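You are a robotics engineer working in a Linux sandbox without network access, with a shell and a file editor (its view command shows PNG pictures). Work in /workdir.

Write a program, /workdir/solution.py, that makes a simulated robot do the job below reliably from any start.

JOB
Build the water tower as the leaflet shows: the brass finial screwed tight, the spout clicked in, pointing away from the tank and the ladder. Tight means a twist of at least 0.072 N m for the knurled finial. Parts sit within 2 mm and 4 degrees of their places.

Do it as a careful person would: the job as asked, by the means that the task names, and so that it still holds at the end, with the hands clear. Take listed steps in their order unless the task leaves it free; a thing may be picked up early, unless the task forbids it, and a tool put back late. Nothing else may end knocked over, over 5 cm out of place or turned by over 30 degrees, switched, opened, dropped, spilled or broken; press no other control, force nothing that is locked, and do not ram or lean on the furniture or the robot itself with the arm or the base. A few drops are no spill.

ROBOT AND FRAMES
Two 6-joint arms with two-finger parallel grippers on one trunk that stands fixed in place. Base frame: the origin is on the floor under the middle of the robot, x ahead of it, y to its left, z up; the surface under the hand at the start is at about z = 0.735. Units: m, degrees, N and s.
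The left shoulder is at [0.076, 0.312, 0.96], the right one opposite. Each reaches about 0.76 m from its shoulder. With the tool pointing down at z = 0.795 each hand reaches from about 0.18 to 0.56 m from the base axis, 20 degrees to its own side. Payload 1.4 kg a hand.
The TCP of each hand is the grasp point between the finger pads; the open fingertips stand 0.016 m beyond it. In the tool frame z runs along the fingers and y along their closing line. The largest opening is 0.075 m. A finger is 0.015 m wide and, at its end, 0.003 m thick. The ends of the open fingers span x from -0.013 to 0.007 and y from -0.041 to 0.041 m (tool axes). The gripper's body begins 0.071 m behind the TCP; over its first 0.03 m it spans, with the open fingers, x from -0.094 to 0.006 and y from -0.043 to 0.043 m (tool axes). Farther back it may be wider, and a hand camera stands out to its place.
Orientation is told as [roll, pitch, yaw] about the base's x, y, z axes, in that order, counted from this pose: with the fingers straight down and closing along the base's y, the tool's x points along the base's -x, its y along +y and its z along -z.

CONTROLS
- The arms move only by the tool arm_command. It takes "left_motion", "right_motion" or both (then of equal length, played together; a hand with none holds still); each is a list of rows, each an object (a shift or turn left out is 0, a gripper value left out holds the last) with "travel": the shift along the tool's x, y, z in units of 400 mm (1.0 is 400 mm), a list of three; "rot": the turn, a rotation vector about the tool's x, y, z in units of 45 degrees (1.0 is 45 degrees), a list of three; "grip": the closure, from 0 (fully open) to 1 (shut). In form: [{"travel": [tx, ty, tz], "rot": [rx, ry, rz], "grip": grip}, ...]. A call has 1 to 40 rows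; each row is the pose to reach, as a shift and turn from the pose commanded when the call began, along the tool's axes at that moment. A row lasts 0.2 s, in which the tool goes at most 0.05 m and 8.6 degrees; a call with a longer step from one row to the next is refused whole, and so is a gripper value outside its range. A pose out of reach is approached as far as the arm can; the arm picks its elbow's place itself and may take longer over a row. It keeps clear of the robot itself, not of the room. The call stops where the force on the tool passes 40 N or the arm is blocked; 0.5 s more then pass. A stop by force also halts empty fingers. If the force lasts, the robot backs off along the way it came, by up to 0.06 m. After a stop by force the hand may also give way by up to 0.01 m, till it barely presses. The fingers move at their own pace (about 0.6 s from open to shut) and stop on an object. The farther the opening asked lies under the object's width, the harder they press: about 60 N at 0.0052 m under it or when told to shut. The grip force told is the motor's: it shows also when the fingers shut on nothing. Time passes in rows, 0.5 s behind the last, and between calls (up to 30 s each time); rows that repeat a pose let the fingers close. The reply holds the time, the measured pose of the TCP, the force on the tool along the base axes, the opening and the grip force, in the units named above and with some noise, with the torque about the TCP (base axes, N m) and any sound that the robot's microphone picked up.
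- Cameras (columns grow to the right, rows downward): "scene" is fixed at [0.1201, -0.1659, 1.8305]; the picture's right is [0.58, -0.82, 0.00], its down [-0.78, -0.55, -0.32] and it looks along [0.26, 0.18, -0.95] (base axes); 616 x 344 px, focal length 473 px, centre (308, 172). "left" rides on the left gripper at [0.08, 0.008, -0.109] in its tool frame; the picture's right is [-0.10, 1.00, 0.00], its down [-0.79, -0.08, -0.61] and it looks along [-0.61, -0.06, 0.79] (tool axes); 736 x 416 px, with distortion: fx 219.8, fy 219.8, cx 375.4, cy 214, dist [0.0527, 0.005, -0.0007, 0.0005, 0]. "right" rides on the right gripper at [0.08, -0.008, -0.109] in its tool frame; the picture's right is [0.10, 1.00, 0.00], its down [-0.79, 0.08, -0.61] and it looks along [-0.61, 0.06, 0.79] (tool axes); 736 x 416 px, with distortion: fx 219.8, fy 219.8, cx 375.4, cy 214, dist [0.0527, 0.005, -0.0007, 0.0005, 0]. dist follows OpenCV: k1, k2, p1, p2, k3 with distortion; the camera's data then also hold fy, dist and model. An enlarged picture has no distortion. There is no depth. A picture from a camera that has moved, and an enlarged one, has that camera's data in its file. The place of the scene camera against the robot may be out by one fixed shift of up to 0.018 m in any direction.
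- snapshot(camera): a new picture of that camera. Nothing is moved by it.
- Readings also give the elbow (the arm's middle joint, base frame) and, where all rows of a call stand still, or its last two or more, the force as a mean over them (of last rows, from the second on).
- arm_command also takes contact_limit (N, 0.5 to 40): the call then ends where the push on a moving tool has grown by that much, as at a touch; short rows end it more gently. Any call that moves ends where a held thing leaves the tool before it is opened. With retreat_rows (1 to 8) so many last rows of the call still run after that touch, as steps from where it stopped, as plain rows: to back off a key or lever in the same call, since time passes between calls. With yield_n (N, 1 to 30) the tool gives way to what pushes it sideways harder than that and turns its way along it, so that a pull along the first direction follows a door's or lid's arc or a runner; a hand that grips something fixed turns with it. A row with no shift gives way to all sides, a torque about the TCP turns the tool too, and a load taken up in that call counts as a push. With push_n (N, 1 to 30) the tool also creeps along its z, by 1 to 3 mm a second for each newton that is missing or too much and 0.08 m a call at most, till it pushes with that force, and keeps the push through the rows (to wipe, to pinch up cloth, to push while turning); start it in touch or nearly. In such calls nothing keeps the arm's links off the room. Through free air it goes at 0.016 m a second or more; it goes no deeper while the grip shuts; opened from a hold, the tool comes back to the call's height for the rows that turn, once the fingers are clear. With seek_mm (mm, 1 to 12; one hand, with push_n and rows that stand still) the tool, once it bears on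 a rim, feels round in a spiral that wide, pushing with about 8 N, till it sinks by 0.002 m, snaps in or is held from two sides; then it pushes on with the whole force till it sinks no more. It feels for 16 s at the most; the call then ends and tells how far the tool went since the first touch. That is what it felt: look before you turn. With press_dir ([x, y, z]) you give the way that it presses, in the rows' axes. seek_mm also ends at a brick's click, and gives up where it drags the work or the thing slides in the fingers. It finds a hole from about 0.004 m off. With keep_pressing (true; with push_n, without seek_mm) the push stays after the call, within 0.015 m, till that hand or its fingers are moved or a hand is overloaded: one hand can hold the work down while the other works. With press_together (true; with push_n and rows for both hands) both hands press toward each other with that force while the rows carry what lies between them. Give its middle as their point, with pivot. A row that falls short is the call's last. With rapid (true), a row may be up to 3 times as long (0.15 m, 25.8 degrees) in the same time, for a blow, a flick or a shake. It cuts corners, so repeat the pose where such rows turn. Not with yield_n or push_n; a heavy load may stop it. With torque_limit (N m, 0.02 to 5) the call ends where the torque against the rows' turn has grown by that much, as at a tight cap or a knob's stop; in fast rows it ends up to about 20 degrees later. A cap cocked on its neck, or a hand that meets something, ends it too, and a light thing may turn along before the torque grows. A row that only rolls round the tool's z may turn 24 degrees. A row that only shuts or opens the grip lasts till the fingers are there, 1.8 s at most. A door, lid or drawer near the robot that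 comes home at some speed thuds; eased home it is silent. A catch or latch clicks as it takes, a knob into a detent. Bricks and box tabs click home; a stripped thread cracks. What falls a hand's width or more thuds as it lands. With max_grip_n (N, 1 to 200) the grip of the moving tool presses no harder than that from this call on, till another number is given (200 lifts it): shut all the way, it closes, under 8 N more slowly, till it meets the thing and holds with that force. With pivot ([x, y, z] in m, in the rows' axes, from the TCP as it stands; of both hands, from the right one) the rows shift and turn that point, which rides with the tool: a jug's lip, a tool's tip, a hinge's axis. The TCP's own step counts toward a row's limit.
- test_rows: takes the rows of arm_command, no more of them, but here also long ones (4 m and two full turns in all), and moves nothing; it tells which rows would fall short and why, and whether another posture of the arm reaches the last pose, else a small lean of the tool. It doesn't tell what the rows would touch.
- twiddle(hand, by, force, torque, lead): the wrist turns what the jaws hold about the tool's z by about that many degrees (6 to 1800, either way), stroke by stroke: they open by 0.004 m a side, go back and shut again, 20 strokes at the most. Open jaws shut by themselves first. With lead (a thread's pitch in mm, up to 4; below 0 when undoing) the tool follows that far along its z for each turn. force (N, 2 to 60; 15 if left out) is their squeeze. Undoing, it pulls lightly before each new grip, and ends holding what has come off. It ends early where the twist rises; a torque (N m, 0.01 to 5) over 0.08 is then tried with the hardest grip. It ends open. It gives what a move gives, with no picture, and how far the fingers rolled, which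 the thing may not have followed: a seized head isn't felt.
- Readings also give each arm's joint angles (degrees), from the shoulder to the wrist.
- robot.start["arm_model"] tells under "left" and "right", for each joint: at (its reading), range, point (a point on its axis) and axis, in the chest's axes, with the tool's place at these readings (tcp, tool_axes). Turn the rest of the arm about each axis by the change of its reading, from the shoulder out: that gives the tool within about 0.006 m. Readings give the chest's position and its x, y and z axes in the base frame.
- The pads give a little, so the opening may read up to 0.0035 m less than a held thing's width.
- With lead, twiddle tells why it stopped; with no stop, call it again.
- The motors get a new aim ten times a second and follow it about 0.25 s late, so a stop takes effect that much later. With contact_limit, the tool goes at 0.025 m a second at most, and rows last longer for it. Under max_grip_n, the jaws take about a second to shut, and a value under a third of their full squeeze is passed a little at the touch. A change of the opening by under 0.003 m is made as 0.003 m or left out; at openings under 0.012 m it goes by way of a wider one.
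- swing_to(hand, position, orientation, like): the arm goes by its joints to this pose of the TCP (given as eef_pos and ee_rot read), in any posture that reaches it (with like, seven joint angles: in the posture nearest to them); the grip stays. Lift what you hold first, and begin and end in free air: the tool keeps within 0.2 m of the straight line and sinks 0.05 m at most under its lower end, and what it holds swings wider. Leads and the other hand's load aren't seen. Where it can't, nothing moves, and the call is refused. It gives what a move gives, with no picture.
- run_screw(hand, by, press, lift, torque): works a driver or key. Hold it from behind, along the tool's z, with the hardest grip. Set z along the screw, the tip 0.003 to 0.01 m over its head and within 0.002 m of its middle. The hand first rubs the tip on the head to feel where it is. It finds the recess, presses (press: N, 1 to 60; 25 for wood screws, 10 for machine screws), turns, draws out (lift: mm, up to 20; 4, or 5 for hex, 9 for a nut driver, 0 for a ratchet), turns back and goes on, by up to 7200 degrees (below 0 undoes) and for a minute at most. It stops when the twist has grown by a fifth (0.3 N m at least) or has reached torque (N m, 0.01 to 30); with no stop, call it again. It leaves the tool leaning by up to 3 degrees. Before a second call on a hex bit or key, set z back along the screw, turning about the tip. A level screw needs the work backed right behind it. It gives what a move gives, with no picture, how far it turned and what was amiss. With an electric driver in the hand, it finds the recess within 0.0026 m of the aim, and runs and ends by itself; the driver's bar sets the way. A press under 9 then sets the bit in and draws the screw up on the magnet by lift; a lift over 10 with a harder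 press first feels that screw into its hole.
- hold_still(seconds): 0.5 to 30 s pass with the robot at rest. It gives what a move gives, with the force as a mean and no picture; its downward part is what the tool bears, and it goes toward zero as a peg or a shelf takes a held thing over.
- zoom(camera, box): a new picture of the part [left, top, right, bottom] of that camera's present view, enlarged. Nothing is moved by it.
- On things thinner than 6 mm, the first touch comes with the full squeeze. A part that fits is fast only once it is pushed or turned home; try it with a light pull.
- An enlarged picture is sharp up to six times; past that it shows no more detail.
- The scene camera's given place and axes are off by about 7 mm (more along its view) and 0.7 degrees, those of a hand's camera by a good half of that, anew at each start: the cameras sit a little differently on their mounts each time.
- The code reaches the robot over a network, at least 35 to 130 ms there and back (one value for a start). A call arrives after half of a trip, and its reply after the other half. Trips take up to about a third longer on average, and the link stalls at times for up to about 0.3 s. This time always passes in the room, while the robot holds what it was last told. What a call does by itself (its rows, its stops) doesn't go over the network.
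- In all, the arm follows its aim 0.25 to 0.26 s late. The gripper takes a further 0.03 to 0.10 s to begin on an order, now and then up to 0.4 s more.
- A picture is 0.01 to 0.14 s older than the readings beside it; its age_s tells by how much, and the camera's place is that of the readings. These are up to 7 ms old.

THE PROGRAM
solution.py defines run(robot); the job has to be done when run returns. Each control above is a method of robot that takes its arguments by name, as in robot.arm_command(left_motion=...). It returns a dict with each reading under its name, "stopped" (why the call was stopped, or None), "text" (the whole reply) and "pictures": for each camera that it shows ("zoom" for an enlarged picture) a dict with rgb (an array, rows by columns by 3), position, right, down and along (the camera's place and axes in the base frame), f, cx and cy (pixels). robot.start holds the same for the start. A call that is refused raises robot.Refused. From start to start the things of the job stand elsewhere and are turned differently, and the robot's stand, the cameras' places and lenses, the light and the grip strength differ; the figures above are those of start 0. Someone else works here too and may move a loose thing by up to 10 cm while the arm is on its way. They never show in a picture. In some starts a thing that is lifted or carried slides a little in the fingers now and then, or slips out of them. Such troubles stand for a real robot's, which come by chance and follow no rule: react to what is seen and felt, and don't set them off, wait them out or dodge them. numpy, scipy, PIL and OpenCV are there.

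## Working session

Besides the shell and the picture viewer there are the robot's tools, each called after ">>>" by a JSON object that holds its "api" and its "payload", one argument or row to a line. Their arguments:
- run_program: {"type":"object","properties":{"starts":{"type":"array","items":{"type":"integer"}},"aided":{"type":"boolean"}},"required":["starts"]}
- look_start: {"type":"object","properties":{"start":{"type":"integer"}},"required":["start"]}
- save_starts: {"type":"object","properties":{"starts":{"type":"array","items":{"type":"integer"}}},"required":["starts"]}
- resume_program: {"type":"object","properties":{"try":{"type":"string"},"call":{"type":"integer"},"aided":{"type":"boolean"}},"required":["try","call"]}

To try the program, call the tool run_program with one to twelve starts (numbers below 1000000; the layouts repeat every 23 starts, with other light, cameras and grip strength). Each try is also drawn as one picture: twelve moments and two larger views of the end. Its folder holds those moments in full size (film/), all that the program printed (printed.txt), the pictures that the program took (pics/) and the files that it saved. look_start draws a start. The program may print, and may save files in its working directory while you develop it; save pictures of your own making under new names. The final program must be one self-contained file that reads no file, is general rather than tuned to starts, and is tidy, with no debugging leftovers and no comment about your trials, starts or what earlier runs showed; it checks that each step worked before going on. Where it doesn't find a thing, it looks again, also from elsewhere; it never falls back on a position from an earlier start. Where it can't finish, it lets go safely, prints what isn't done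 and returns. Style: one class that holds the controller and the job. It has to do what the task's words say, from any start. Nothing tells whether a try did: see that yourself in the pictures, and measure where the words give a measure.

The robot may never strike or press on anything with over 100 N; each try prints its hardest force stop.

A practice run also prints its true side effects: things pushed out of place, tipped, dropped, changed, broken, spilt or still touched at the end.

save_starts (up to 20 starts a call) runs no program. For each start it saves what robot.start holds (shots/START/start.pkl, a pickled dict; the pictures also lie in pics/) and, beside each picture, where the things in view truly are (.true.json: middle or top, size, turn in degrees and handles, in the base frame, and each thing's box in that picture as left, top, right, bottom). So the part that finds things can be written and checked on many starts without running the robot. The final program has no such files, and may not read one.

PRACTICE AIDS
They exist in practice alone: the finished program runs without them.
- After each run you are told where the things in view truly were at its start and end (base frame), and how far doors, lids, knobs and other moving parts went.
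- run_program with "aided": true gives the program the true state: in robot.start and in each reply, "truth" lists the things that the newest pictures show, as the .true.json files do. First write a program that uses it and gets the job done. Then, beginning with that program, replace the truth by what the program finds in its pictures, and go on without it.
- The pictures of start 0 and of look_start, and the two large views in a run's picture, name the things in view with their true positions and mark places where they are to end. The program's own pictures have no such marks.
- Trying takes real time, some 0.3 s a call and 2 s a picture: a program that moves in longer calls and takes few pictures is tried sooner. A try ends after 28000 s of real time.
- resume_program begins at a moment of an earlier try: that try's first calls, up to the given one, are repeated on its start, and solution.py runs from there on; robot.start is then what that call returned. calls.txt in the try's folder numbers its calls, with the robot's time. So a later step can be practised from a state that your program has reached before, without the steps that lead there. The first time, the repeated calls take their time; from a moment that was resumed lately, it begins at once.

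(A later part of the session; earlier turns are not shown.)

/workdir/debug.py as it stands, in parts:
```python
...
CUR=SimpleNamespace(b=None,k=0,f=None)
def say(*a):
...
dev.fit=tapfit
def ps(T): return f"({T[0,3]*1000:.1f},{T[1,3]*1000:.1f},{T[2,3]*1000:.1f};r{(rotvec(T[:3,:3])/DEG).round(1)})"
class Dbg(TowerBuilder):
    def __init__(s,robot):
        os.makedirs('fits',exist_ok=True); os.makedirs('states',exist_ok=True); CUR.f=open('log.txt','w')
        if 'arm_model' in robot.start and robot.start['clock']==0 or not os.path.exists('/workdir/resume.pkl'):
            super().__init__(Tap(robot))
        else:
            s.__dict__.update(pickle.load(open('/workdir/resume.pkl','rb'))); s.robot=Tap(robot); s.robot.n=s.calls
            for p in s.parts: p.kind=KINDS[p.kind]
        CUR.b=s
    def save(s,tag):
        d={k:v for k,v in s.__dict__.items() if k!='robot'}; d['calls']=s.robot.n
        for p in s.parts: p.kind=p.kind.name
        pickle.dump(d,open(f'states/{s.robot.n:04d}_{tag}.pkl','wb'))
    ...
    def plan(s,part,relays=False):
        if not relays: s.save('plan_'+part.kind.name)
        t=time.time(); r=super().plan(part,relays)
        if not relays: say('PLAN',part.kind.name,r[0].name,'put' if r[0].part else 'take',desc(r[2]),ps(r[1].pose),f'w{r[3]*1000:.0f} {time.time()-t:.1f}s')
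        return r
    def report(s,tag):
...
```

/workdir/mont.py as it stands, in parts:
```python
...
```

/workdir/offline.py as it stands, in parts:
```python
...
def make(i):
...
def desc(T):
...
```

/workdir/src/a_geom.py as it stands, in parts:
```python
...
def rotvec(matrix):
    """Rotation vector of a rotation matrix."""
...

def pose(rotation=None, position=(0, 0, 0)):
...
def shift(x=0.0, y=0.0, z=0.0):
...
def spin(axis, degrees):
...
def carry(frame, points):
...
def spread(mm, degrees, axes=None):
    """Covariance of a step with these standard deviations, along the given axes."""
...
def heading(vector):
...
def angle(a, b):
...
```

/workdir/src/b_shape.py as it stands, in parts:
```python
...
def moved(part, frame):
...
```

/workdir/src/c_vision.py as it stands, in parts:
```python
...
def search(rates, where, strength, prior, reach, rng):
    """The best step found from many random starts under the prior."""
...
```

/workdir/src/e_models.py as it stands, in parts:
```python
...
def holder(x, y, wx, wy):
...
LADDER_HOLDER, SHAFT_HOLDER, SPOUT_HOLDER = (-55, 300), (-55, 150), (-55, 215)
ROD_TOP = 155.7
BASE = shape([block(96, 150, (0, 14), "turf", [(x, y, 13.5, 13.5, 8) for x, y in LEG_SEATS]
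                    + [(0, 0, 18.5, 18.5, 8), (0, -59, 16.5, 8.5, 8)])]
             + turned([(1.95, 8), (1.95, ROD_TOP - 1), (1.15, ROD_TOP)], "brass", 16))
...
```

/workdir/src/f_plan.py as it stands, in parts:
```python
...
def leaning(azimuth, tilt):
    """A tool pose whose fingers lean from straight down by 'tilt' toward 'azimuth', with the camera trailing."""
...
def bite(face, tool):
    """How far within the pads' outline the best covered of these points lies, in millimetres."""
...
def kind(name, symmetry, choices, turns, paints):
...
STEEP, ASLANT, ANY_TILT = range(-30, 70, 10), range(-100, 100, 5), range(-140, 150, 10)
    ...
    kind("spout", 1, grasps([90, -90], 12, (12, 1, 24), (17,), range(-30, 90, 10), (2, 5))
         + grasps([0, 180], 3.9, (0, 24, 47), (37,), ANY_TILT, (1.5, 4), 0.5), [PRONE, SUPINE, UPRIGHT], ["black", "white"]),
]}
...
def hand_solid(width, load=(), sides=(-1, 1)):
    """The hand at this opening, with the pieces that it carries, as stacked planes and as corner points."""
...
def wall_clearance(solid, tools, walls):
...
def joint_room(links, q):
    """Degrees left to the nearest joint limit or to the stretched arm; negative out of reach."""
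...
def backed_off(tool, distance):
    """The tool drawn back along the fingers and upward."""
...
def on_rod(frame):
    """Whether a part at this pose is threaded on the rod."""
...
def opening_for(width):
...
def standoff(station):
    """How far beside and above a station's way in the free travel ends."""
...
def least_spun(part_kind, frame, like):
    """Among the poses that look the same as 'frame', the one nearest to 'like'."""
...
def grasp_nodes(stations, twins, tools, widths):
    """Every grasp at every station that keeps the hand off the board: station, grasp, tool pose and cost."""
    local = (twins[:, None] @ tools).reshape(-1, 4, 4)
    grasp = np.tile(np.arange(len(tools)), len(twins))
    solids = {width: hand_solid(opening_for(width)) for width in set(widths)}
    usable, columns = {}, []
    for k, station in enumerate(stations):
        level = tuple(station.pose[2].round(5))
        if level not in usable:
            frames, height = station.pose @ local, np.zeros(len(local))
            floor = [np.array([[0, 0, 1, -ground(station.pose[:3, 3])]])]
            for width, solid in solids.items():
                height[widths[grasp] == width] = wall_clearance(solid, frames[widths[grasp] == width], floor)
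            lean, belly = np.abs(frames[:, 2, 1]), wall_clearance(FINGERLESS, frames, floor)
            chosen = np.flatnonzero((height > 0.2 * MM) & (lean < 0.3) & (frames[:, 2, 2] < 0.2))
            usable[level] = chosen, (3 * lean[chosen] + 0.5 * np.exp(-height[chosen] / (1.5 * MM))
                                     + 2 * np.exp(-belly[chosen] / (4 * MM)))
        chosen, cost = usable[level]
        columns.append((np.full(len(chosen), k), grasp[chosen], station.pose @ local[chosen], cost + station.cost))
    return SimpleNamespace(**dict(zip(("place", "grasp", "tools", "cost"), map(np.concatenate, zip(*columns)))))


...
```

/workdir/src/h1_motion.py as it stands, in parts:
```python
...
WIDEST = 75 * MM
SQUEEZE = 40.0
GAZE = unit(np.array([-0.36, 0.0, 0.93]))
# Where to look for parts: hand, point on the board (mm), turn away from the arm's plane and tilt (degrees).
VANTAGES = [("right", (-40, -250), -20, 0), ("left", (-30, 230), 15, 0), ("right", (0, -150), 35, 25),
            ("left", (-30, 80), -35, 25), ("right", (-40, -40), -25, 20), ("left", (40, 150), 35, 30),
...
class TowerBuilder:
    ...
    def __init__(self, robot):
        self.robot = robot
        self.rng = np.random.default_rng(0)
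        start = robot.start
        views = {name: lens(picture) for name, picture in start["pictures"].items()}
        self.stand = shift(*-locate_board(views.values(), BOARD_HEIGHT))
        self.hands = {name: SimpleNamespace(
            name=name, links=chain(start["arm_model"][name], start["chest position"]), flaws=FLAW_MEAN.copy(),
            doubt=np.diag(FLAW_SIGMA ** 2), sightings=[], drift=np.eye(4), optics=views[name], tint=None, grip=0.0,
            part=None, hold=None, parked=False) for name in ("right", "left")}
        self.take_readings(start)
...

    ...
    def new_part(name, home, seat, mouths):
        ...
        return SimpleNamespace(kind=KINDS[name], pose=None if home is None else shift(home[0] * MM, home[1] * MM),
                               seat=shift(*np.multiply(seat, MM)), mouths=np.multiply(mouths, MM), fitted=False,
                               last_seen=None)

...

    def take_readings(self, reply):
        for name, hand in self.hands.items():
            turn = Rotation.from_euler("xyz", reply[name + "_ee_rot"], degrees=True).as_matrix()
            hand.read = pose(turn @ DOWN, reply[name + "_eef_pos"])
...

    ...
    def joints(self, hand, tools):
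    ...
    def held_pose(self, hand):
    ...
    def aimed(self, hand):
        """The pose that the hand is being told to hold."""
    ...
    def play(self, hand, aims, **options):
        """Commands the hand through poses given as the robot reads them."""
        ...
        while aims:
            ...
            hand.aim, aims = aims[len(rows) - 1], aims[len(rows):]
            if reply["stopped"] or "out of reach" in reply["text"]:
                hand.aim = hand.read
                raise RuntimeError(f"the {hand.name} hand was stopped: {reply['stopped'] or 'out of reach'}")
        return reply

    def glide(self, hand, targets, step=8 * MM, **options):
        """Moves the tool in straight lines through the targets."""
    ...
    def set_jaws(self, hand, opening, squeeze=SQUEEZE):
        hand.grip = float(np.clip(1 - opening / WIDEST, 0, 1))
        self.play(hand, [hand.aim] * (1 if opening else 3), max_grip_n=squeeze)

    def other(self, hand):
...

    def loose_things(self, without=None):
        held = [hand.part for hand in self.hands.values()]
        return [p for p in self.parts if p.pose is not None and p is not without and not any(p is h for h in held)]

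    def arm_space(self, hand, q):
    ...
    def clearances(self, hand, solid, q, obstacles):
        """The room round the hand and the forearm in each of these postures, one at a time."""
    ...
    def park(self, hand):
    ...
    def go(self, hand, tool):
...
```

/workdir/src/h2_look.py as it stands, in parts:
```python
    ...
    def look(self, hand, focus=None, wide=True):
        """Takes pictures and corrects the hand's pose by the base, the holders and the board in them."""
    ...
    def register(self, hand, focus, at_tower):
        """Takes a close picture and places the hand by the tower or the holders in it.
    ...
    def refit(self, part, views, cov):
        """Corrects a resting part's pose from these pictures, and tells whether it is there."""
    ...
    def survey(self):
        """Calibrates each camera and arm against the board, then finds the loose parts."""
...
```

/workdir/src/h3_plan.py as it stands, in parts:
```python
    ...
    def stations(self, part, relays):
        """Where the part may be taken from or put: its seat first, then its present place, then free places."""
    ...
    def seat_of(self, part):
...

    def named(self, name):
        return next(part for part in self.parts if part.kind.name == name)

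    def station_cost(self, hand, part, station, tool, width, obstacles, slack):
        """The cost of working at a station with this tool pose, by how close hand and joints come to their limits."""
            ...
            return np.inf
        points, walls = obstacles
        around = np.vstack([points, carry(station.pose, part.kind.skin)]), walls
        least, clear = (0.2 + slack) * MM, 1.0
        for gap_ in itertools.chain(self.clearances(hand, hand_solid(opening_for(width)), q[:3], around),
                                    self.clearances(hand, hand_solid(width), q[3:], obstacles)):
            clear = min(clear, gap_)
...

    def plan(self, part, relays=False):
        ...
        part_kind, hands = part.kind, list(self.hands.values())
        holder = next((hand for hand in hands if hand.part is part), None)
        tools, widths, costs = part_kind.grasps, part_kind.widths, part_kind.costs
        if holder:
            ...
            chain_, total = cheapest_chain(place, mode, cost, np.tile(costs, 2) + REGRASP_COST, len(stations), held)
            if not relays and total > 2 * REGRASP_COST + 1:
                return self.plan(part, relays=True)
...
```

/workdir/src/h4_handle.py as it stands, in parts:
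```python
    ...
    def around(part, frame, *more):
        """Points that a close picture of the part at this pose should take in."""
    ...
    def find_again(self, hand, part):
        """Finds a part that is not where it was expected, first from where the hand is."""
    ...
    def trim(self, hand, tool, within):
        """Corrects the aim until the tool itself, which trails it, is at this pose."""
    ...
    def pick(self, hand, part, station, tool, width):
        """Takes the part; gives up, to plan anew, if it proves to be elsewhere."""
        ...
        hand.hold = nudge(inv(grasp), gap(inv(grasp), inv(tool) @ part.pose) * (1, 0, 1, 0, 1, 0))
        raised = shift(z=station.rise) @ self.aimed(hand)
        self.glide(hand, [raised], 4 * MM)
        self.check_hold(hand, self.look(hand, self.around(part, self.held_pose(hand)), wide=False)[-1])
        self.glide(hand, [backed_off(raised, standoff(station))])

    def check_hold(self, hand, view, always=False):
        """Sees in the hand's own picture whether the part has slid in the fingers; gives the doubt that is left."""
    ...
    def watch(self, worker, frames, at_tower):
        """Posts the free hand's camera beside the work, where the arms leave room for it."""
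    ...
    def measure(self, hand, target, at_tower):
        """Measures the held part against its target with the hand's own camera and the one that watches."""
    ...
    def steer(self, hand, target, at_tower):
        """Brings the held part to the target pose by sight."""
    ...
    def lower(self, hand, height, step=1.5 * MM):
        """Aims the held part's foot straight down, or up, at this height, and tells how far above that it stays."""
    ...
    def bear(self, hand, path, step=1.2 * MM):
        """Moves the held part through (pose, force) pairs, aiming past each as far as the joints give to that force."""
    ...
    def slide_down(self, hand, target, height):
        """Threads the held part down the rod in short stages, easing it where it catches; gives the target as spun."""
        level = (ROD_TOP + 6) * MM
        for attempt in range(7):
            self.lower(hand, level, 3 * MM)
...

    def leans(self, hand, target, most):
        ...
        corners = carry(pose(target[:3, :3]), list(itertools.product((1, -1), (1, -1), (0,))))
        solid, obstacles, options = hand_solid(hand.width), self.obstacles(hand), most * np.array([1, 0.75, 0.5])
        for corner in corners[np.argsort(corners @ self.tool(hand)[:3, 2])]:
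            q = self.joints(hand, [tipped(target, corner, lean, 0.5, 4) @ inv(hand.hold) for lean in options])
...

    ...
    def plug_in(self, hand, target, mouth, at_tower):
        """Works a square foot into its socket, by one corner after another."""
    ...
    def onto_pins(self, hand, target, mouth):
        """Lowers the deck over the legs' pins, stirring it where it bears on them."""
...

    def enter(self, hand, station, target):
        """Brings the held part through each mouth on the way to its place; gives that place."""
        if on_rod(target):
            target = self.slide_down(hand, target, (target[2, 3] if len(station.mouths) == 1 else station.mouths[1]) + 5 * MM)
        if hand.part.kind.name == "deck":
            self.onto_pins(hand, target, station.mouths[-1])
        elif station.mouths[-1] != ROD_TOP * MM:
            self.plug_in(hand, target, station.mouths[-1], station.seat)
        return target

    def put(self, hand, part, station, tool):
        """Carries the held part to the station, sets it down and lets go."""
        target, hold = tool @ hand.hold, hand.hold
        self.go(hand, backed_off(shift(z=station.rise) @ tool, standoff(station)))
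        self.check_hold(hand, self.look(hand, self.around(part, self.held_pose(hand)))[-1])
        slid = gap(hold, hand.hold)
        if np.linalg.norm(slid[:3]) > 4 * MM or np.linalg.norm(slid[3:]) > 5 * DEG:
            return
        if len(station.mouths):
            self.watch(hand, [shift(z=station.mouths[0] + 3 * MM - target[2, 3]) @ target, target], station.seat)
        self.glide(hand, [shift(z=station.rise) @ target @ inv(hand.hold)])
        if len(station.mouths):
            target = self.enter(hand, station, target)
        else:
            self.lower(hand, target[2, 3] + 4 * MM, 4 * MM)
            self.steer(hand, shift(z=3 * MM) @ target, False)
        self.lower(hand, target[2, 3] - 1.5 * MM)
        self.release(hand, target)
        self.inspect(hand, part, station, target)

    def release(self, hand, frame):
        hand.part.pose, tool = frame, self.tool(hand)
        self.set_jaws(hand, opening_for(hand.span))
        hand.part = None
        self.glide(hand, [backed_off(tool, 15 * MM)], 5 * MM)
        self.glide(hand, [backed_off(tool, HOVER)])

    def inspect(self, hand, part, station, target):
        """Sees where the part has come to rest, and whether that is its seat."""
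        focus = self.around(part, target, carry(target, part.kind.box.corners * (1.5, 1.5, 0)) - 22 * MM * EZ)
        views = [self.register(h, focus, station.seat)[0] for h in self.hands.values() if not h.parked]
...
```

View /workdir/view/a.png

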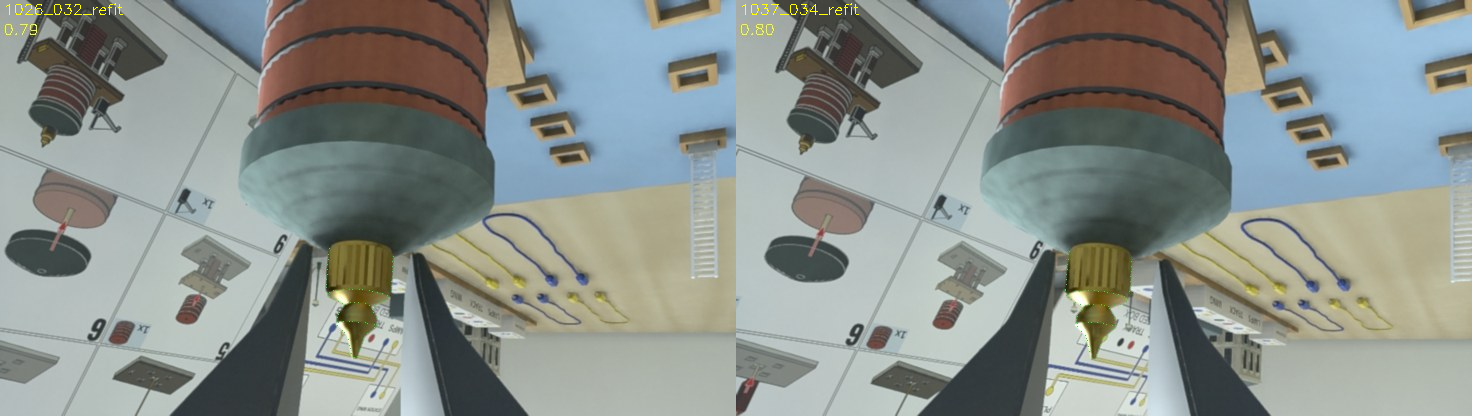

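```bash
cd /workdir && python3 - <<'EOF'
def sub(f,a,b,n=1):
    s=open(f).read(); assert s.count(a)>=1,(f,a); open(f,'w').write(s.replace(a,b,n))
f='src/h1_motion.py'
sub(f,'''        self.robot = robot
''','''        self.robot = robot
        self.clicks = 0
''')
sub(f,'''fitted=False,
                               last_seen=None)''','''fitted=False,
                               fast=name not in ("finial", "spout"), last_seen=None)''')
sub(f,'''    def take_readings(self, reply):
''','''    def take_readings(self, reply):
        self.clicks += any("heard" in line and "click" in line for line in reply["text"].splitlines())
''')
sub(f,'''            if reply["stopped"] or "out of reach" in reply["text"]:
                hand.aim = hand.read
''','''            if reply["stopped"] or "out of reach" in reply["text"]:
                hand.aim = hand.read
                if "torque_limit" in options and "torque grew" in (reply["stopped"] or ""):
                    break
''')
sub(f,"self.play(hand, [hand.aim] * (1 if opening else 3), max_grip_n=squeeze)","self.play(hand, [hand.aim] * (1 if opening else 4), max_grip_n=squeeze)")
sub(f,'''    def loose_things(self, without=None):
        held = [hand.part for hand in self.hands.values()]
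        return [p for p in self.parts if p.pose is not None and p is not without and not any(p is h for h in held)]
''','''    def holder(self, part):
        return next((hand for hand in self.hands.values() if hand.part is part), None)

    def loose_things(self, without=None):
        return [p for p in self.parts if p.pose is not None and p is not without and not self.holder(p)]
''')
f='src/h3_plan.py'
sub(f,'''        holder = next((hand for hand in hands if hand.part is part), None)
''','''        holder, started = self.holder(part), self.started(part)
''')
sub(f,"if not relays and total > 2 * REGRASP_COST + 1:","if not relays and not started and total > 2 * REGRASP_COST + 1:")
sub(f,'''    def named(self, name):''','''    def started(self, part):
        """Whether the part is already on the rod or in the mouth of its seat."""
        hand = self.holder(part)
        frame = self.held_pose(hand) if hand else part.pose
        error = gap(frame, least_spun(part.kind, self.seat_of(part), frame))
        return (on_rod(frame) if on_rod(part.seat) else np.linalg.norm(error[:2]) < 3 * MM
                and frame[2, 3] < part.mouths[0] + 1 * MM and np.linalg.norm(error[3:]) < 12 * DEG)

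    def named(self, name):''')
f='src/h4_handle.py'
sub(f,'''        raised = shift(z=station.rise) @ self.aimed(hand)
        self.glide(hand, [raised], 4 * MM)
        self.check_hold(hand, self.look(hand, self.around(part, self.held_pose(hand)), wide=False)[-1])
        self.glide(hand, [backed_off(raised, standoff(station))])
''','''        if not self.started(part):
            raised = shift(z=station.rise) @ self.aimed(hand)
            self.glide(hand, [raised], 4 * MM)
            self.check_hold(hand, self.look(hand, self.around(part, self.held_pose(hand)), wide=False)[-1])
            self.glide(hand, [backed_off(raised, standoff(station))])
''')
sub(f,"        level = (ROD_TOP + 6) * MM\n","        level = min((ROD_TOP + 6) * MM, self.held_pose(hand)[2, 3] + 3 * MM)\n")
sub(f,'''        solid, obstacles, options = hand_solid(hand.width), self.obstacles(hand), most * np.array([1, 0.75, 0.5])
''','''        stem = [moved(p, hand.hold) for p in hand.part.kind.body.pieces if p.corners[:, 2].min() > 11 * MM]
        solid, obstacles, options = hand_solid(hand.width, stem), self.obstacles(hand), most * np.array([1, 0.75, 0.5])
''')
s=open(f).read()
a=s.index('    def enter(')
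s=s[:a]+'''    def enter(self, hand, station, target):
        """Brings the held part through each mouth on the way to its place; gives the pose that it is to be left in."""
        name = hand.part.kind.name
        if name == "finial":
            return self.start_thread(hand)
        if on_rod(target):
            target = self.slide_down(hand, target, (target[2, 3] if len(station.mouths) == 1 else station.mouths[1]) + 5 * MM)
        if name == "deck":
            self.onto_pins(hand, target, station.mouths[-1])
        elif name not in ("tank", "roof"):
            self.plug_in(hand, target, station.mouths[-1], station.seat)
        if name == "spout" and station.seat:
            self.click_home(hand, target)
        return target

    def put(self, hand, part, station, tool):
        """Carries the held part to the station and sets it down; gives up, to plan anew, if it has slid on the way."""
        target, hold = tool @ hand.hold, hand.hold
        self.go(hand, backed_off(shift(z=station.rise) @ tool, standoff(station)))
        self.check_hold(hand, self.look(hand, self.around(part, self.held_pose(hand)))[-1])
        slid = gap(hold, hand.hold)
        if np.linalg.norm(slid[:3]) < 4 * MM and np.linalg.norm(slid[3:]) < 5 * DEG:
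            self.set_down(hand, part, station, target)

    def set_down(self, hand, part, station, target):
        """Works the held part into its place at the station, lets go and looks at it."""
        if len(station.mouths):
            self.watch(hand, [shift(z=station.mouths[0] + 3 * MM - target[2, 3]) @ target, target], station.seat)
        if not self.started(part):
            self.glide(hand, [shift(z=station.rise) @ target @ inv(hand.hold)])
        if len(station.mouths):
            target = self.enter(hand, station, target)
        else:
            self.lower(hand, target[2, 3] + 4 * MM, 4 * MM)
            self.steer(hand, shift(z=3 * MM) @ target, False)
        self.lower(hand, target[2, 3] - 1.5 * MM)
        self.release(hand, target)
        self.inspect(hand, part, station.seat)

    def release(self, hand, frame):
        hand.part.pose, hand.part, tool = frame, None, self.tool(hand)
        self.set_jaws(hand, opening_for(hand.span))
        self.glide(hand, [backed_off(tool, 15 * MM)], 5 * MM)
        self.glide(hand, [backed_off(tool, HOVER)])

    def inspect(self, hand, part, at_tower):
        """Sees where the part has come to rest, and whether that is its seat."""
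        expected = part.pose
        focus = self.around(part, expected, carry(expected, part.kind.box.corners * (1.5, 1.5, 0)) - 22 * MM * EZ)
        views = [self.register(h, focus, at_tower)[0] for h in self.hands.values() if not h.parked]
        if self.refit(part, views, spread((1.5, 1.5, 3), (2, 2, 3))):
            part.pose = least_spun(part.kind, part.pose, expected)
        else:
            self.find_again(hand, part)
        error = gap(part.pose, least_spun(part.kind, self.seat_of(part), part.pose))
        part.fitted = part.fast and np.linalg.norm(error[:3]) < 1.8 * MM and np.linalg.norm(error[3:]) < 3 * DEG
'''
open(f,'w').write(s)
open('src/h5_fasten.py','w').write('''    # ------------------------------------------------------------ screwing and clicking

    def free_turn(self, hand, tool, width, obstacles):
        """Tool poses along the longest clockwise stroke about the rod that the arm can make from this one."""
        tools = np.array([spin(EZ, -degrees) @ tool for degrees in np.arange(0, STROKE, 3.9)])
        q = self.joints(hand, tools)
        fine = (joint_room(hand.links, q) > 5) & (np.abs(np.diff(q, axis=0, prepend=q[:1])).max(1) < 9 * DEG)
        q = q[:np.argmin(np.r_[fine, False])]
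        rooms = self.clearances(hand, hand_solid(width), q, obstacles) if len(q) else ()
        return tools[:len(list(itertools.takewhile(lambda room: room > 0, rooms)))]

    def start_thread(self, hand):
        """Sets the finial on the rod's tip and gives it its first turn."""
        part = hand.part
        for attempt in range(8):
            aside = self.rng.normal(0, 0.5 * MM, 2) * (attempt > 1)
            self.lower(hand, (ROD_TOP + 4) * MM)
            target = self.steer(hand, shift(*aside, (ROD_TOP + 3) * MM), True)
            self.lower(hand, (THREAD_START - 3) * MM)
            self.measure(hand, target, True)
            foot = self.held_pose(hand)[:3, 3] / MM
            if foot[2] < THREAD_START + 1 and np.linalg.norm(foot[:2]) < 1.5:
                stroke = self.free_turn(hand, self.aimed(hand), hand.width, self.obstacles(hand, part))
                if len(stroke) > 1:
                    self.glide(hand, stroke[1:16])
                return shift(z=THREAD_START * MM)
        raise RuntimeError("the finial does not go onto the rod")

    def plan_stroke(self, part):
        """The hand that can turn the finial farthest in one stroke, and its poses for a finial at height zero."""
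        obstacles, found = self.obstacles(None, part), []
        for hand, tilt, azimuth in itertools.product(self.hands.values(), (30, 40, 50), range(-10, 130, 10)):
            grasp = shift(z=9 * MM) @ leaning(azimuth, tilt) @ shift(1 * MM, 0, -11.5 * MM)
            tools = self.free_turn(hand, part.pose @ inv(pose(part.pose[:3, :3])) @ grasp, opening_for(17 * MM), obstacles)
            if len(tools) > 12:
                room = joint_room(hand.links, self.joints(hand, tools)).min()
                found.append((len(tools) + min(room, 20) / 3 - tilt / 10, hand, grasp, len(tools)))
        if not found:
            raise RuntimeError("no room to turn the finial")
        _, hand, grasp, count = max(found, key=lambda row: row[0])
        return hand, np.array([spin(EZ, -3.9 * k) @ grasp for k in range(count)])

    def see_finial(self, hand, part):
        """The finial's height on the rod."""
        roof = self.named("roof")
        view, _ = self.register(hand, self.around(part, part.pose, self.around(roof, roof.pose)), True)
        if not self.refit(part, [view], spread((0.7, 0.7, 1.5), (1, 1, 0.1))) or not on_rod(part.pose):
            raise RuntimeError("the finial is not seen on the rod")
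        return part.pose[2, 3]

    def stroke(self, hand, tools, squeeze):
        """Grips the finial, turns it along these poses and goes back; gives the turn made before the twist rose."""
        self.trim(hand, tools[0], 0.7 * MM)
        self.set_jaws(hand, 0.0, squeeze)
        if abs(hand.width - 14.5 * MM) > 2 * MM:
            raise RuntimeError("the fingers miss the finial")
        stopped = self.glide(hand, shift(z=-1.2 * MM) @ tools[1:], torque_limit=TWIST)["stopped"]
        row = np.argmin([np.linalg.norm(gap(self.tool(hand), tool)[3:]) for tool in tools])
        self.set_jaws(hand, opening_for(17 * MM))
        self.glide(hand, tools[row::-1])
        return 3.9 * row if stopped else None

    def screw(self, part):
        """Turns the finial down the rod, stroke by stroke, until it is home and resists the twist asked for."""
        hand, tools = self.plan_stroke(part)
        hand.span = 17 * MM
        self.park(self.other(hand))
        self.set_jaws(hand, opening_for(hand.span))
        self.go(hand, backed_off(shift(z=part.pose[2, 3]) @ tools[0], HOVER))
        self.look(hand, BASE.corners)
        self.glide(hand, [shift(z=self.see_finial(hand, part)) @ tools[0]], 5 * MM)
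        heights, tight = [], 0
        while tight < 2:
            heights.append(self.see_finial(hand, part))
            idle = sum(height < heights[-1] + 0.3 * MM for height in heights)
            if idle > 9:
                raise RuntimeError("the finial does not come tight")
            turn = self.stroke(hand, shift(z=heights[-1]) @ tools, 30.0 if idle < 5 else 60.0)
            tight += turn is not None and heights[-1] < part.seat[2, 3] + 1 * MM
        part.fast = True
        self.glide(hand, [backed_off(self.tool(hand), HOVER)])
        self.inspect(hand, part, True)

    def click_home(self, hand, target):
        """Presses the spout into its pocket, harder and harder, until it clicks."""
        self.set_jaws(hand, 0.0, 60.0)
        for force in (6, 12, 18, 24, 30):
            if self.clicks:
                break
            self.bear(hand, [(target, -force * EZ)], 1.5 * MM)
        self.bear(hand, [(target, 0 * EZ)], 3 * MM)
        hand.part.fast = self.clicks > 0
''')
open('src/h6_job.py','w').write('''    # ------------------------------------------------------------ the job

    def advance(self, part):
        """Makes the next move that brings the part nearer to its seat."""
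        hand = self.holder(part)
        if part.pose is None:
            self.search([part])
            if part.pose is None:
                raise RuntimeError(f"the {part.kind.name} is not to be seen")
        elif hand and self.started(part):
            target = least_spun(part.kind, self.seat_of(part), self.held_pose(hand))
            self.set_down(hand, part, self.stations(part, False)[0], target)
        elif part.kind.name == "finial" and self.started(part):
            self.screw(part)
        else:
            hand, station, tool, width = self.plan(part)
            if hand.part:
                self.put(hand, part, station, tool)
            else:
                self.pick(hand, part, station, tool, width)

    def recover(self, part):
        """After a setback, draws the hands back from the work and finds out where the part is."""
        for hand in self.hands.values():
            if hand.part and hand.width < hand.span - min(4 * MM, 0.7 * hand.span):
                part.pose, hand.part = self.held_pose(hand), None
                self.set_jaws(hand, opening_for(hand.span))
                self.glide(hand, [backed_off(self.tool(hand), 20 * MM)])
                self.find_again(hand, part)
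            elif hand.part and self.started(part):
                self.release(hand, self.held_pose(hand))
                self.inspect(hand, part, True)
            elif hand.part:
                self.glide(hand, [shift(z=12 * MM) @ self.tool(hand)], 4 * MM)
            elif hand.grip == 1:
                self.set_jaws(hand, opening_for(hand.span))
                self.glide(hand, [backed_off(self.tool(hand), HOVER)], 5 * MM)

    def install(self, part):
        """Takes the part to its seat, however many grasps and new beginnings that takes."""
        setback = None
        for _ in range(30):
            try:
                if setback:
                    self.recover(part)
                self.advance(part)
                setback = None
            except RuntimeError as trouble:
                setback = trouble
                print(f"Setback: {trouble}")
            if part.fitted:
                return
        raise RuntimeError(f"the {part.kind.name} could not be fitted")
''')
sub('src/h1_motion.py','SQUEEZE = 40.0\n','SQUEEZE = 40.0\nSTROKE = 140\nTWIST = 0.12\n')
sub('src/e_models.py','ROD_TOP = 155.7\n','ROD_TOP, THREAD_START = 155.7, 153.7\n')
sub('src/h1_motion.py','part=None, hold=None, parked=False)','part=None, hold=None, span=0.0, parked=False)')
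# debug
sub('debug.py','''            for p in s.parts: p.kind=KINDS[p.kind]
        CUR.b=s''','''            for p in s.parts:
                p.kind=KINDS[p.kind]
                if not hasattr(p,'fast'): p.fast=p.kind.name not in('finial','spout')
            s.__dict__.setdefault('clicks',0)
        CUR.b=s''')
s=open('debug.py').read()
s+='''    def advance(s,part):
        s.save(part.kind.name); s.moves=getattr(s,'moves',0)+1
        try: super().advance(part)
        except RuntimeError as e:
            say('SETBACK',part.kind.name,e,[f.name for f in traceback.extract_tb(e.__traceback__)][1:]); print(f'[{s.robot.n}]',part.kind.name,end=' ')
            s.setbacks=getattr(s,'setbacks',0)+1
            if s.setbacks>LIMIT[0]: raise KeyError('too many setbacks: '+str(e))
            raise
    def slide_in(s,*a,**k): s.tries=getattr(s,'tries',0)+1; return super().slide_in(*a,**k)
    def install(s,part):
        s.tries=s.moves=0; n=s.robot.n
        try: super().install(part)
        finally: s.__dict__.setdefault('story',[]).append(f'{part.kind.name}:{s.moves}m/{s.tries}t@{s.robot.n}')
    def stroke(s,hand,tools,squeeze):
        r=super().stroke(hand,tools,squeeze); say('STROKE',f'z{s.named("finial").pose[2,3]/MM:.2f}',len(tools),squeeze,r); return r
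LIMIT=[5]
def drive(robot,cls=None,upto=11):
    b=(cls or Dbg)(robot)
    try:
        if not hasattr(b,'calls'): b.survey()
        for p in b.parts[:upto]:
            if not p.fitted: b.install(p)
        b.save('built')
        for h in b.hands.values(): b.park(h)
    except Exception: traceback.print_exc(limit=-3,file=sys.stdout)
    b.save('end'); print(*getattr(b,'story',[])); b.report('end')
'''
s=s.replace("        if not relays: s.save('plan_'+part.kind.name)\n","")
s=s.replace("def ps(T): return f\"({T[0,3]*1000:.1f},{T[1,3]*1000:.1f},{T[2,3]*1000:.1f};r{(rotvec(T[:3,:3])/DEG).round(1)})\"","def ps(T): return f\"({T[0,3]*1000:.1f},{T[1,3]*1000:.1f},{T[2,3]*1000:.1f};t{angle(T[:3,2],EZ):.1f},y{heading(T[:3,0]):.1f})\"")
open('debug.py','w').write(s)
EOF
cat > drv.py <<'EOF'
import sys; sys.path.insert(0,'/workdir')
from debug import *
def run(robot): drive(robot)
EOF
cp drv.py solution.py; python3 t23.py "[0,3]" ladder spout; python3 - <<'EOF'
import sys; sys.path.insert(0,'/workdir')
from offline import *
b=make(0)
for p in b.parts[:8]: p.pose=p.seat
f=b.named('finial'); f.pose=shift(z=.1537)
for O in [(0.415,-0.12),(0.415,-0.02),(0.465,-0.07),(0.515,-0.12),(0.515,-0.02)]:
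    b.stand=shift(-O[0],-O[1],-0.744); t=time.time(); h,T=b.plan_stroke(f); print(O,h.name,desc(T[0]),desc(T[-1]),time.time()-t)
EOF
```

```text
0 [ 0.415 -0.12 ] ladder r:az90/t50>az90/t50 b7.8 f20.1 w14 (1s) | spout FAIL no way to grasp the spout (4s)
3 [ 0.515 -0.02 ] ladder l:az0/t50>az0/t50 b9.2 f78.1 w3 (0s) | spout FAIL no way to grasp the spout (8s)
(0.415, -0.12) right az90/t30 az-46/t30 0.9837100505828857
(0.415, -0.02) right az110/t30 az-27/t30 1.1961841583251953
(0.465, -0.07) right az100/t30 az-37/t30 0.9212515354156494
(0.515, -0.12) right az90/t40 az-46/t40 0.7894420623779297
(0.515, -0.02) right az90/t50 az-35/t50 0.6974003314971924
```

```bash
cd /workdir && cat > t25.py <<'EOF'
from offline import *
k=KINDS['spout']
for T,w,f,c in zip(k.grasps,k.widths,k.faces,k.costs):
    if w<0.005 and abs(heading(np.cross(T[:3,1],EZ)))<1:
        up=wall_clearance(hand_solid(opening_for(w)),T[None],[np.array([[0,0,1,0]])])[0]/MM
        print(desc(T),f'b{bite(f,T):.1f} c{c:.2f} up{up:.1f}',[round(wall_clearance(hand_solid(opening_for(w)),(r@T)[None],[np.array([[0,0,1,0]])])[0]/MM,1) for r in k.rests[:2]])
EOF
python3 t25.py | sed 's/np.float64//g' | awk '{ if ($0 ~ /\([0-9]/ ) print }' | head -40
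```

```text
az0/t-130 b5.5 c1.48 up-165.2 [(-168.2), (0.1)]
az0/t-120 b4.5 c1.75 up-141.5 [(-180.3), (1.0)]
az0/t-110 b3.5 c2.20 up-112.4 [(-198.5), (2.0)]
az0/t-100 b4.8 c1.54 up-78.4 [(-208.3), (0.9)]
az0/t-90 b4.0 c1.81 up-58.3 [(-213.7), (2.0)]
az0/t-80 b4.4 c1.61 up-43.0 [(-223.5), (0.9)]
az0/t-60 b3.1 c2.30 up-5.3 [(-224.9), (1.6)]
az0/t-50 b3.6 c1.95 up15.8 [(-213.8), (0.9)]
az0/t-40 b4.0 c1.70 up31.1 [(-196.2), (0.3)]
az0/t50 b5.5 c1.11 up31.3 [(0.1), (-168.2)]
az0/t60 b4.5 c1.40 up11.4 [(1.0), (-180.3)]
az0/t70 b3.6 c1.89 up-17.9 [(2.0), (-198.5)]
az0/t80 b4.7 c1.34 up-46.8 [(0.9), (-208.3)]
az0/t90 b4.0 c1.66 up-71.6 [(2.0), (-213.7)]
az0/t100 b4.4 c1.51 up-93.1 [(0.9), (-223.5)]
az0/t120 b3.2 c2.29 up-124.6 [(1.6), (-224.9)]
az0/t130 b3.5 c2.09 up-133.5 [(0.9), (-213.8)]
az0/t140 b4.0 c1.88 up-137.2 [(0.3), (-196.2)]
```

```bash
cd /workdir && python3 - <<'EOF'
def sub(f,a,b,n=1):
    s=open(f).read(); assert s.count(a)>=1,(f,a); open(f,'w').write(s.replace(a,b,n))
f='src/f_plan.py'
sub(f,'(37,), ANY_TILT, (1.5, 4), 0.5)','(37,), range(-130, 135, 5), (0.3, 1, 2, 3, 4.5), 0.5)')
sub(f,'(height > 0.2 * MM) & (lean','(height > 0.6 * MM) & (lean')
sub(f,'0.5 * np.exp(-height[chosen] / (1.5 * MM))','2 * np.exp(-height[chosen] / (1.2 * MM))')
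f='src/h3_plan.py'
sub(f,'''        points, walls = obstacles
        around = np.vstack([points, carry(station.pose, part.kind.skin)]), walls
''','''        # How close the fingers may come to the board and the table has been weighed with the grasp.
        points, walls = obstacles[0], [w + (0, 0, 0, 6 * MM) for w in obstacles[1][:2]] + obstacles[1][2:]
        around = np.vstack([points, carry(station.pose, part.kind.skin)]), walls
''')
sub(f,"q[3:], obstacles)):","q[3:], (points, walls))):")
EOF
(python3 t23.py "range(0,23,2)" finial spout ladder roof > /tmp/a.txt &  python3 t23.py "range(1,23,2)" finial spout ladder roof > /tmp/b.txt; wait); cat /tmp/a.txt /tmp/b.txt | sort -n
```

```text
0 [ 0.415 -0.12 ] roof r:az-38/t10>az15/t10 b5.2 f1.9 (3s) | finial r:az-78/t-20>az-0/t70 b5.2 f1.8 (1s) | ladder r:az90/t50>az90/t50 b7.8 f20.1 w14 (2s) | spout l:az-151/t30>az-120/t30 b3.3 f1.1 w4@-89,265 l:az-120/t-35>az-90/t55 b4.3 f1.3 w4@-55,215 r:az90/t55>az-0/t55 b6.7 f23.9 w4 (13s)
1 [ 0.465 -0.07 ] roof r:az24/t30>az30/t30 b4.1 f2.1 (3s) | finial r:az47/t-20>az-0/t70 b5.2 f1.8 (1s) | ladder r:az90/t50>az90/t50 b7.8 f20.1 w14 (1s) | spout FAIL no way to grasp the spout (1s)
2 [ 0.515 -0.12 ] roof r:az-14/t30>az15/t30 b4.1 f2.1 (1s) | finial r:az13/t40>az60/t40 b3.5 f2.4@-42,-221 r:az60/t-10>az-15/t80 b5.8 f1.5 (14s) | ladder r:az90/t50>az90/t50 b7.8 f20.1 w14 (1s) | spout l:az-19/t45>az90/t-45 b3.3 f1.1 w4@-55,215 l:az0/t50>az-90/t50 b8.5 f10.9 w12 (3s)
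3 [ 0.515 -0.02 ] roof r:az-0/t30>az30/t30 b4.1 f2.1 (1s) | finial r:az-25/t50>az150/t-40 b4.0 f1.8 (0s) | ladder l:az0/t50>az0/t50 b9.2 f78.1 w3 (1s) | spout l:az66/t-35>az-90/t55 b5.9 f8.5 w4@-55,215 l:az-0/t50>az-90/t50 b8.5 f10.9 w12 (2s)
4 [ 0.465 -0.12 ] roof r:az-22/t30>az15/t30 b4.1 f2.1 (3s) | finial r:az-29/t20>az-90/t-70 b4.2 f1.9 (0s) | ladder r:az90/t50>az90/t50 b7.8 f20.1 w14 (1s) | spout r:az-47/t15>az60/t15 b3.6 f1.4 w4@-124,77 l:az60/t-35>az-90/t55 b4.3 f1.3 w4@-55,215 l:az0/t50>az-90/t50 b8.5 f10.9 w12 (7s)
5 [ 0.415 -0.02 ] roof r:az-21/t20>az30/t20 b4.6 f2.0 (3s) | finial r:az-68/t-20>az-0/t70 b5.2 f1.8 (1s) | ladder r:az90/t50>az90/t50 b7.8 f20.1 w14 (2s) | spout l:az5/t40>az90/t-50 b3.1 f1.4 w4@-55,215 r:az90/t55>az0/t55 b6.7 f23.9 w4 (5s)
6 [ 0.465 -0.02 ] roof r:az43/t30>az30/t30 b4.1 f2.1 (2s) | finial r:az-132/t-20>az-0/t70 b5.2 f1.8 (1s) | ladder l:az0/t40>az0/t40 b8.1 f78.5 w3 (1s) | spout l:az23/t20>az-90/t20 b3.1 f2.0 w4@-99,272 l:az-90/t-35>az-90/t55 b4.3 f1.3 w4@-55,215 l:az-0/t40>az-90/t40 b8.5 f11.4 w12 (5s)
7 [ 0.415 -0.02 ] roof r:az50/t20>az45/t20 b4.6 f2.0 (3s) | finial r:az23/t30>az-75/t-60 b4.4 f1.1 (0s) | ladder r:az90/t50>az90/t50 b7.8 f20.1 w14 (2s) | spout l:az-35/t-35>az-90/t55 b4.3 f1.3 w4@-55,215 r:az90/t55>az0/t55 b6.7 f23.9 w4 (5s)
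8 [ 0.465 -0.02 ] roof r:az-4/t30>az30/t30 b4.1 f2.1 (1s) | finial r:az-21/t40>az-60/t40 b3.5 f2.4@-27,-223 r:az-60/t-10>az75/t80 b5.8 f1.5 (14s) | ladder l:az0/t40>az0/t40 b8.1 f78.5 w3 (2s) | spout l:az-143/t35>az90/t-55 b3.6 f0.7 w4@-55,215 l:az-0/t40>az-90/t40 b8.5 f11.4 w12 (2s)
9 [ 0.465 -0.02 ] roof r:az-17/t30>az30/t30 b4.1 f2.1 (2s) | finial r:az39/t-0>az-15/t90 b5.5 f2.0 (1s) | ladder l:az0/t40>az0/t40 b8.1 f78.5 w3 (2s) | spout l:az-70/t30>az-90/t30 b3.3 f1.1 w4@-99,272 l:az-90/t-35>az-90/t55 b4.3 f1.3 w4@-55,215 l:az0/t40>az-90/t40 b8.5 f11.4 w12 (7s)
10 [ 0.465 -0.12 ] roof r:az-7/t30>az15/t30 b4.1 f2.1 (3s) | finial r:az72/t-20>az-0/t70 b5.2 f1.8 (1s) | ladder r:az90/t50>az90/t50 b7.8 f20.1 w14 (1s) | spout r:az89/t-35>az90/t55 b4.3 f1.3 w4@-55,215 l:az-90/t55>az0/t55 b6.7 f23.9 w4 (4s)
11 [ 0.515 -0.12 ] roof r:az2/t30>az15/t30 b4.1 f2.1 (2s) | finial r:az-84/t-0>az-30/t90 b5.5 f2.0 (1s) | ladder r:az90/t50>az90/t50 b7.8 f20.1 w14 (1s) | spout l:az-16/t20>az60/t20 b3.1 f2.0 w4@-130,248 l:az60/t-35>az-90/t55 b4.3 f1.3 w4@-55,215 l:az0/t50>az-90/t50 b8.5 f10.9 w12 (7s)
12 [ 0.465 -0.12 ] roof r:az-7/t30>az15/t30 b4.1 f2.1 (3s) | finial r:az11/t0>az-90/t0 b5.5 f2.0@-24,-244 r:az90/t-20>az-0/t70 b5.2 f2.3 (11s) | ladder r:az90/t50>az90/t50 b7.8 f20.1 w14 (0s) | spout l:az58/t-35>az-90/t55 b4.3 f1.3 w4@-55,215 l:az0/t50>az-90/t50 b8.5 f10.9 w12 (2s)
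13 [ 0.465 -0.02 ] roof r:az91/t30>az30/t30 b4.1 f2.1 (2s) | finial r:az-60/t50>az-75/t-40 b4.0 f1.8 (0s) | ladder l:az0/t40>az0/t40 b8.1 f78.5 w3 (1s) | spout r:az150/t5>az-90/t5 b3.2 f2.4 w4@-6,-208 r:az-90/t-35>az90/t55 b4.3 f1.3 w4@-55,215 l:az-90/t50>az-0/t50 b6.3 f30.0 w4 (9s)
14 [ 0.465 -0.02 ] roof r:az2/t30>az30/t30 b4.1 f2.1 (1s) | finial r:az-47/t40>az-75/t-50 b3.6 f2.4 (1s) | ladder l:az0/t40>az0/t40 b8.1 f78.5 w3 (1s) | spout FAIL no way to grasp the spout (2s)
15 [ 0.465 -0.02 ] roof r:az-3/t30>az30/t30 b4.1 f2.1 (1s) | finial r:az11/t-20>az-0/t70 b5.2 f1.8 (1s) | ladder l:az0/t40>az0/t40 b8.1 f78.5 w3 (2s) | spout l:az5/t20>az-90/t20 b3.1 f2.0 w4@-99,272 l:az-90/t-35>az-90/t55 b4.3 f1.3 w4@-55,215 l:az-0/t40>az-90/t40 b8.5 f11.4 w12 (6s)
16 [ 0.415 -0.07 ] roof r:az-47/t10>az30/t10 b5.2 f1.9 (2s) | finial r:az7/t-10>az-0/t80 b3.8 f2.8 (1s) | ladder r:az90/t50>az90/t50 b7.8 f20.1 w14 (1s) | spout FAIL no way to grasp the spout (2s)
17 [ 0.515 -0.07 ] roof r:az-19/t30>az30/t30 b4.1 f2.1 (1s) | finial r:az48/t-0>az75/t90 b5.5 f2.0 (1s) | ladder l:az0/t60>az0/t60 b8.8 f58.5 w3 (1s) | spout l:az-55/t45>az90/t-45 b3.3 f1.1 w4@-55,215 l:az0/t50>az-90/t50 b8.5 f10.9 w12 (1s)
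18 [ 0.465 -0.02 ] roof r:az3/t30>az30/t30 b4.1 f2.1 (1s) | finial r:az-8/t30>az-75/t-60 b4.4 f1.1 (0s) | ladder l:az0/t40>az0/t40 b8.1 f78.5 w3 (1s) | spout l:az125/t-35>az-90/t55 b4.3 f1.3 w4@-55,215 l:az-0/t40>az-90/t40 b8.5 f11.4 w12 (2s)
19 [ 0.465 -0.12 ] roof r:az-9/t30>az15/t30 b4.1 f2.1 (3s) | finial r:az-134/t-20>az-0/t70 b5.2 f1.8 (1s) | ladder r:az90/t50>az90/t50 b7.8 f20.1 w14 (1s) | spout r:az2/t25>az60/t25 b3.2 f1.5 w4@-124,77 l:az60/t-35>az-90/t55 b4.3 f1.3 w4@-55,215 l:az-0/t50>az-90/t50 b8.5 f10.9 w12 (7s)
20 [ 0.415 -0.12 ] roof r:az18/t10>az30/t10 b5.2 f1.9 (2s) | finial r:az-11/t40>az-90/t-50 b3.6 f2.4 (0s) | ladder r:az90/t50>az90/t50 b7.8 f20.1 w14 (1s) | spout l:az-92/t-5>az-120/t-5 b3.5 f2.4 w4@-89,265 l:az-120/t-35>az-90/t55 b4.3 f1.3 w4@-55,215 r:az90/t55>az0/t55 b6.7 f23.9 w4 (8s)
21 [ 0.465 -0.07 ] roof r:az-1/t30>az30/t30 b4.1 f2.1 (2s) | finial r:az33/t-0>az75/t90 b5.5 f2.0 (1s) | ladder r:az90/t50>az90/t50 b7.8 f20.1 w14 (1s) | spout l:az-150/t-35>az-90/t55 b4.3 f1.3 w4@-55,215 l:az0/t40>az-90/t40 b8.5 f11.4 w12 (2s)
22 [ 0.465 -0.07 ] roof r:az76/t30>az30/t30 b4.1 f2.1 (2s) | finial r:az-43/t-10>az60/t80 b3.8 f2.8 (1s) | ladder r:az90/t50>az90/t50 b7.8 f20.1 w14 (1s) | spout FAIL no way to grasp the spout (1s)
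```

```bash
cd /workdir && cat > t26.py <<'EOF'
from offline import *
for i in eval(sys.argv[1]):
    b=make(i); p=b.named('spout')
    for x in b.parts[:10]: x.pose=x.seat
    print(i,-b.stand[:2,3].round(3),'foot',(p.pose[:3,3]/MM).round(),'z',p.pose[:3,2].round(2),'pipe',p.pose[:3,1].round(2))
    st=b.stations(p,False); ob=b.obstacles(None,p); N=grasp_nodes(st,p.kind.twins,p.kind.grasps,p.kind.widths)
    m=N.place==1
    for h in b.hands.values():
        r=joint_room(h.links,b.joints(h,N.tools[m])); ok=r>4
        print(' ',h.name,m.sum(),ok.sum(),[ (desc(T),round(float(next(b.clearances(h,hand_solid(.013),b.joints(h,T),ob))/MM),1),round(float(b.station_cost(h,p,st[1],T,0.0039,ob,1.0)),1)) for T in N.tools[m][ok][::3]])
EOF
python3 t26.py "[1,14,16,22]"; python3 mont.py cols=2 shots/{1,14,16,22}/pics/000_scene.png
```

```text
1 [ 0.465 -0.07 ] foot [134. 224.   6.] z [ 0.34 -0.94  0.  ] pipe [-0.94 -0.34  0.  ]
  right 59 0 []
  left 59 2 [('az-70/t35', 0.5, inf)]
14 [ 0.465 -0.02 ] foot [-75. 189.   6.] z [ 0.1  -0.99  0.  ] pipe [-0.99 -0.1   0.  ]
  right 59 9 [('az96/t20', 0.0, inf), ('az96/t30', 0.0, inf), ('az96/t45', 0.4, inf)]
  left 59 42 [('az96/t-40', -0.2, inf), ('az96/t-30', -0.3, inf), ('az96/t-25', -0.3, inf), ('az96/t-20', -0.3, inf), ('az96/t-15', -0.3, inf), ('az-84/t-35', -40.8, inf), ('az-84/t-30', -43.8, inf), ('az-84/t-25', -38.5, inf), ('az-84/t-20', -24.9, inf), ('az-84/t-15', -14.5, inf), ('az-84/t-5', -0.3, inf), ('az-84/t5', -0.5, inf), ('az-84/t20', -0.4, inf), ('az-84/t30', -0.5, inf)]
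16 [ 0.415 -0.07 ] foot [-86.  36.   6.] z [ 0.56 -0.83  0.  ] pipe [-0.83 -0.56  0.  ]
  right 59 59 [('az124/t-40', 0.8, inf), ('az124/t-30', 1.5, inf), ('az124/t-25', 1.5, inf), ('az124/t-20', 1.3, inf), ('az124/t-15', 0.0, inf), ('az124/t-5', -0.9, inf), ('az124/t5', -2.0, inf), ('az124/t15', -12.6, inf), ('az124/t25', -24.8, inf), ('az124/t40', -16.9, inf), ('az124/t50', -17.0, inf), ('az-56/t-35', -17.0, inf), ('az-56/t-30', -16.9, inf), ('az-56/t-25', -17.0, inf), ('az-56/t-20', -16.9, inf), ('az-56/t-10', -16.7, inf), ('az-56/t-0', -28.2, inf), ('az-56/t10', -17.0, inf), ('az-56/t20', -16.5, inf), ('az-56/t35', -11.6, inf)]
  left 59 11 [('az-56/t-0', -16.7, inf), ('az-56/t10', -17.0, inf), ('az-56/t20', -16.5, inf), ('az-56/t35', -11.6, inf)]
22 [ 0.465 -0.07 ] foot [52. 83.  5.] z [-1. -0.  0.] pipe [-0.  1.  0.]
  right 22 2 [('az0/t10', -1.6, inf)]
  left 22 3 [('az0/t5', -1.7, inf)]
```

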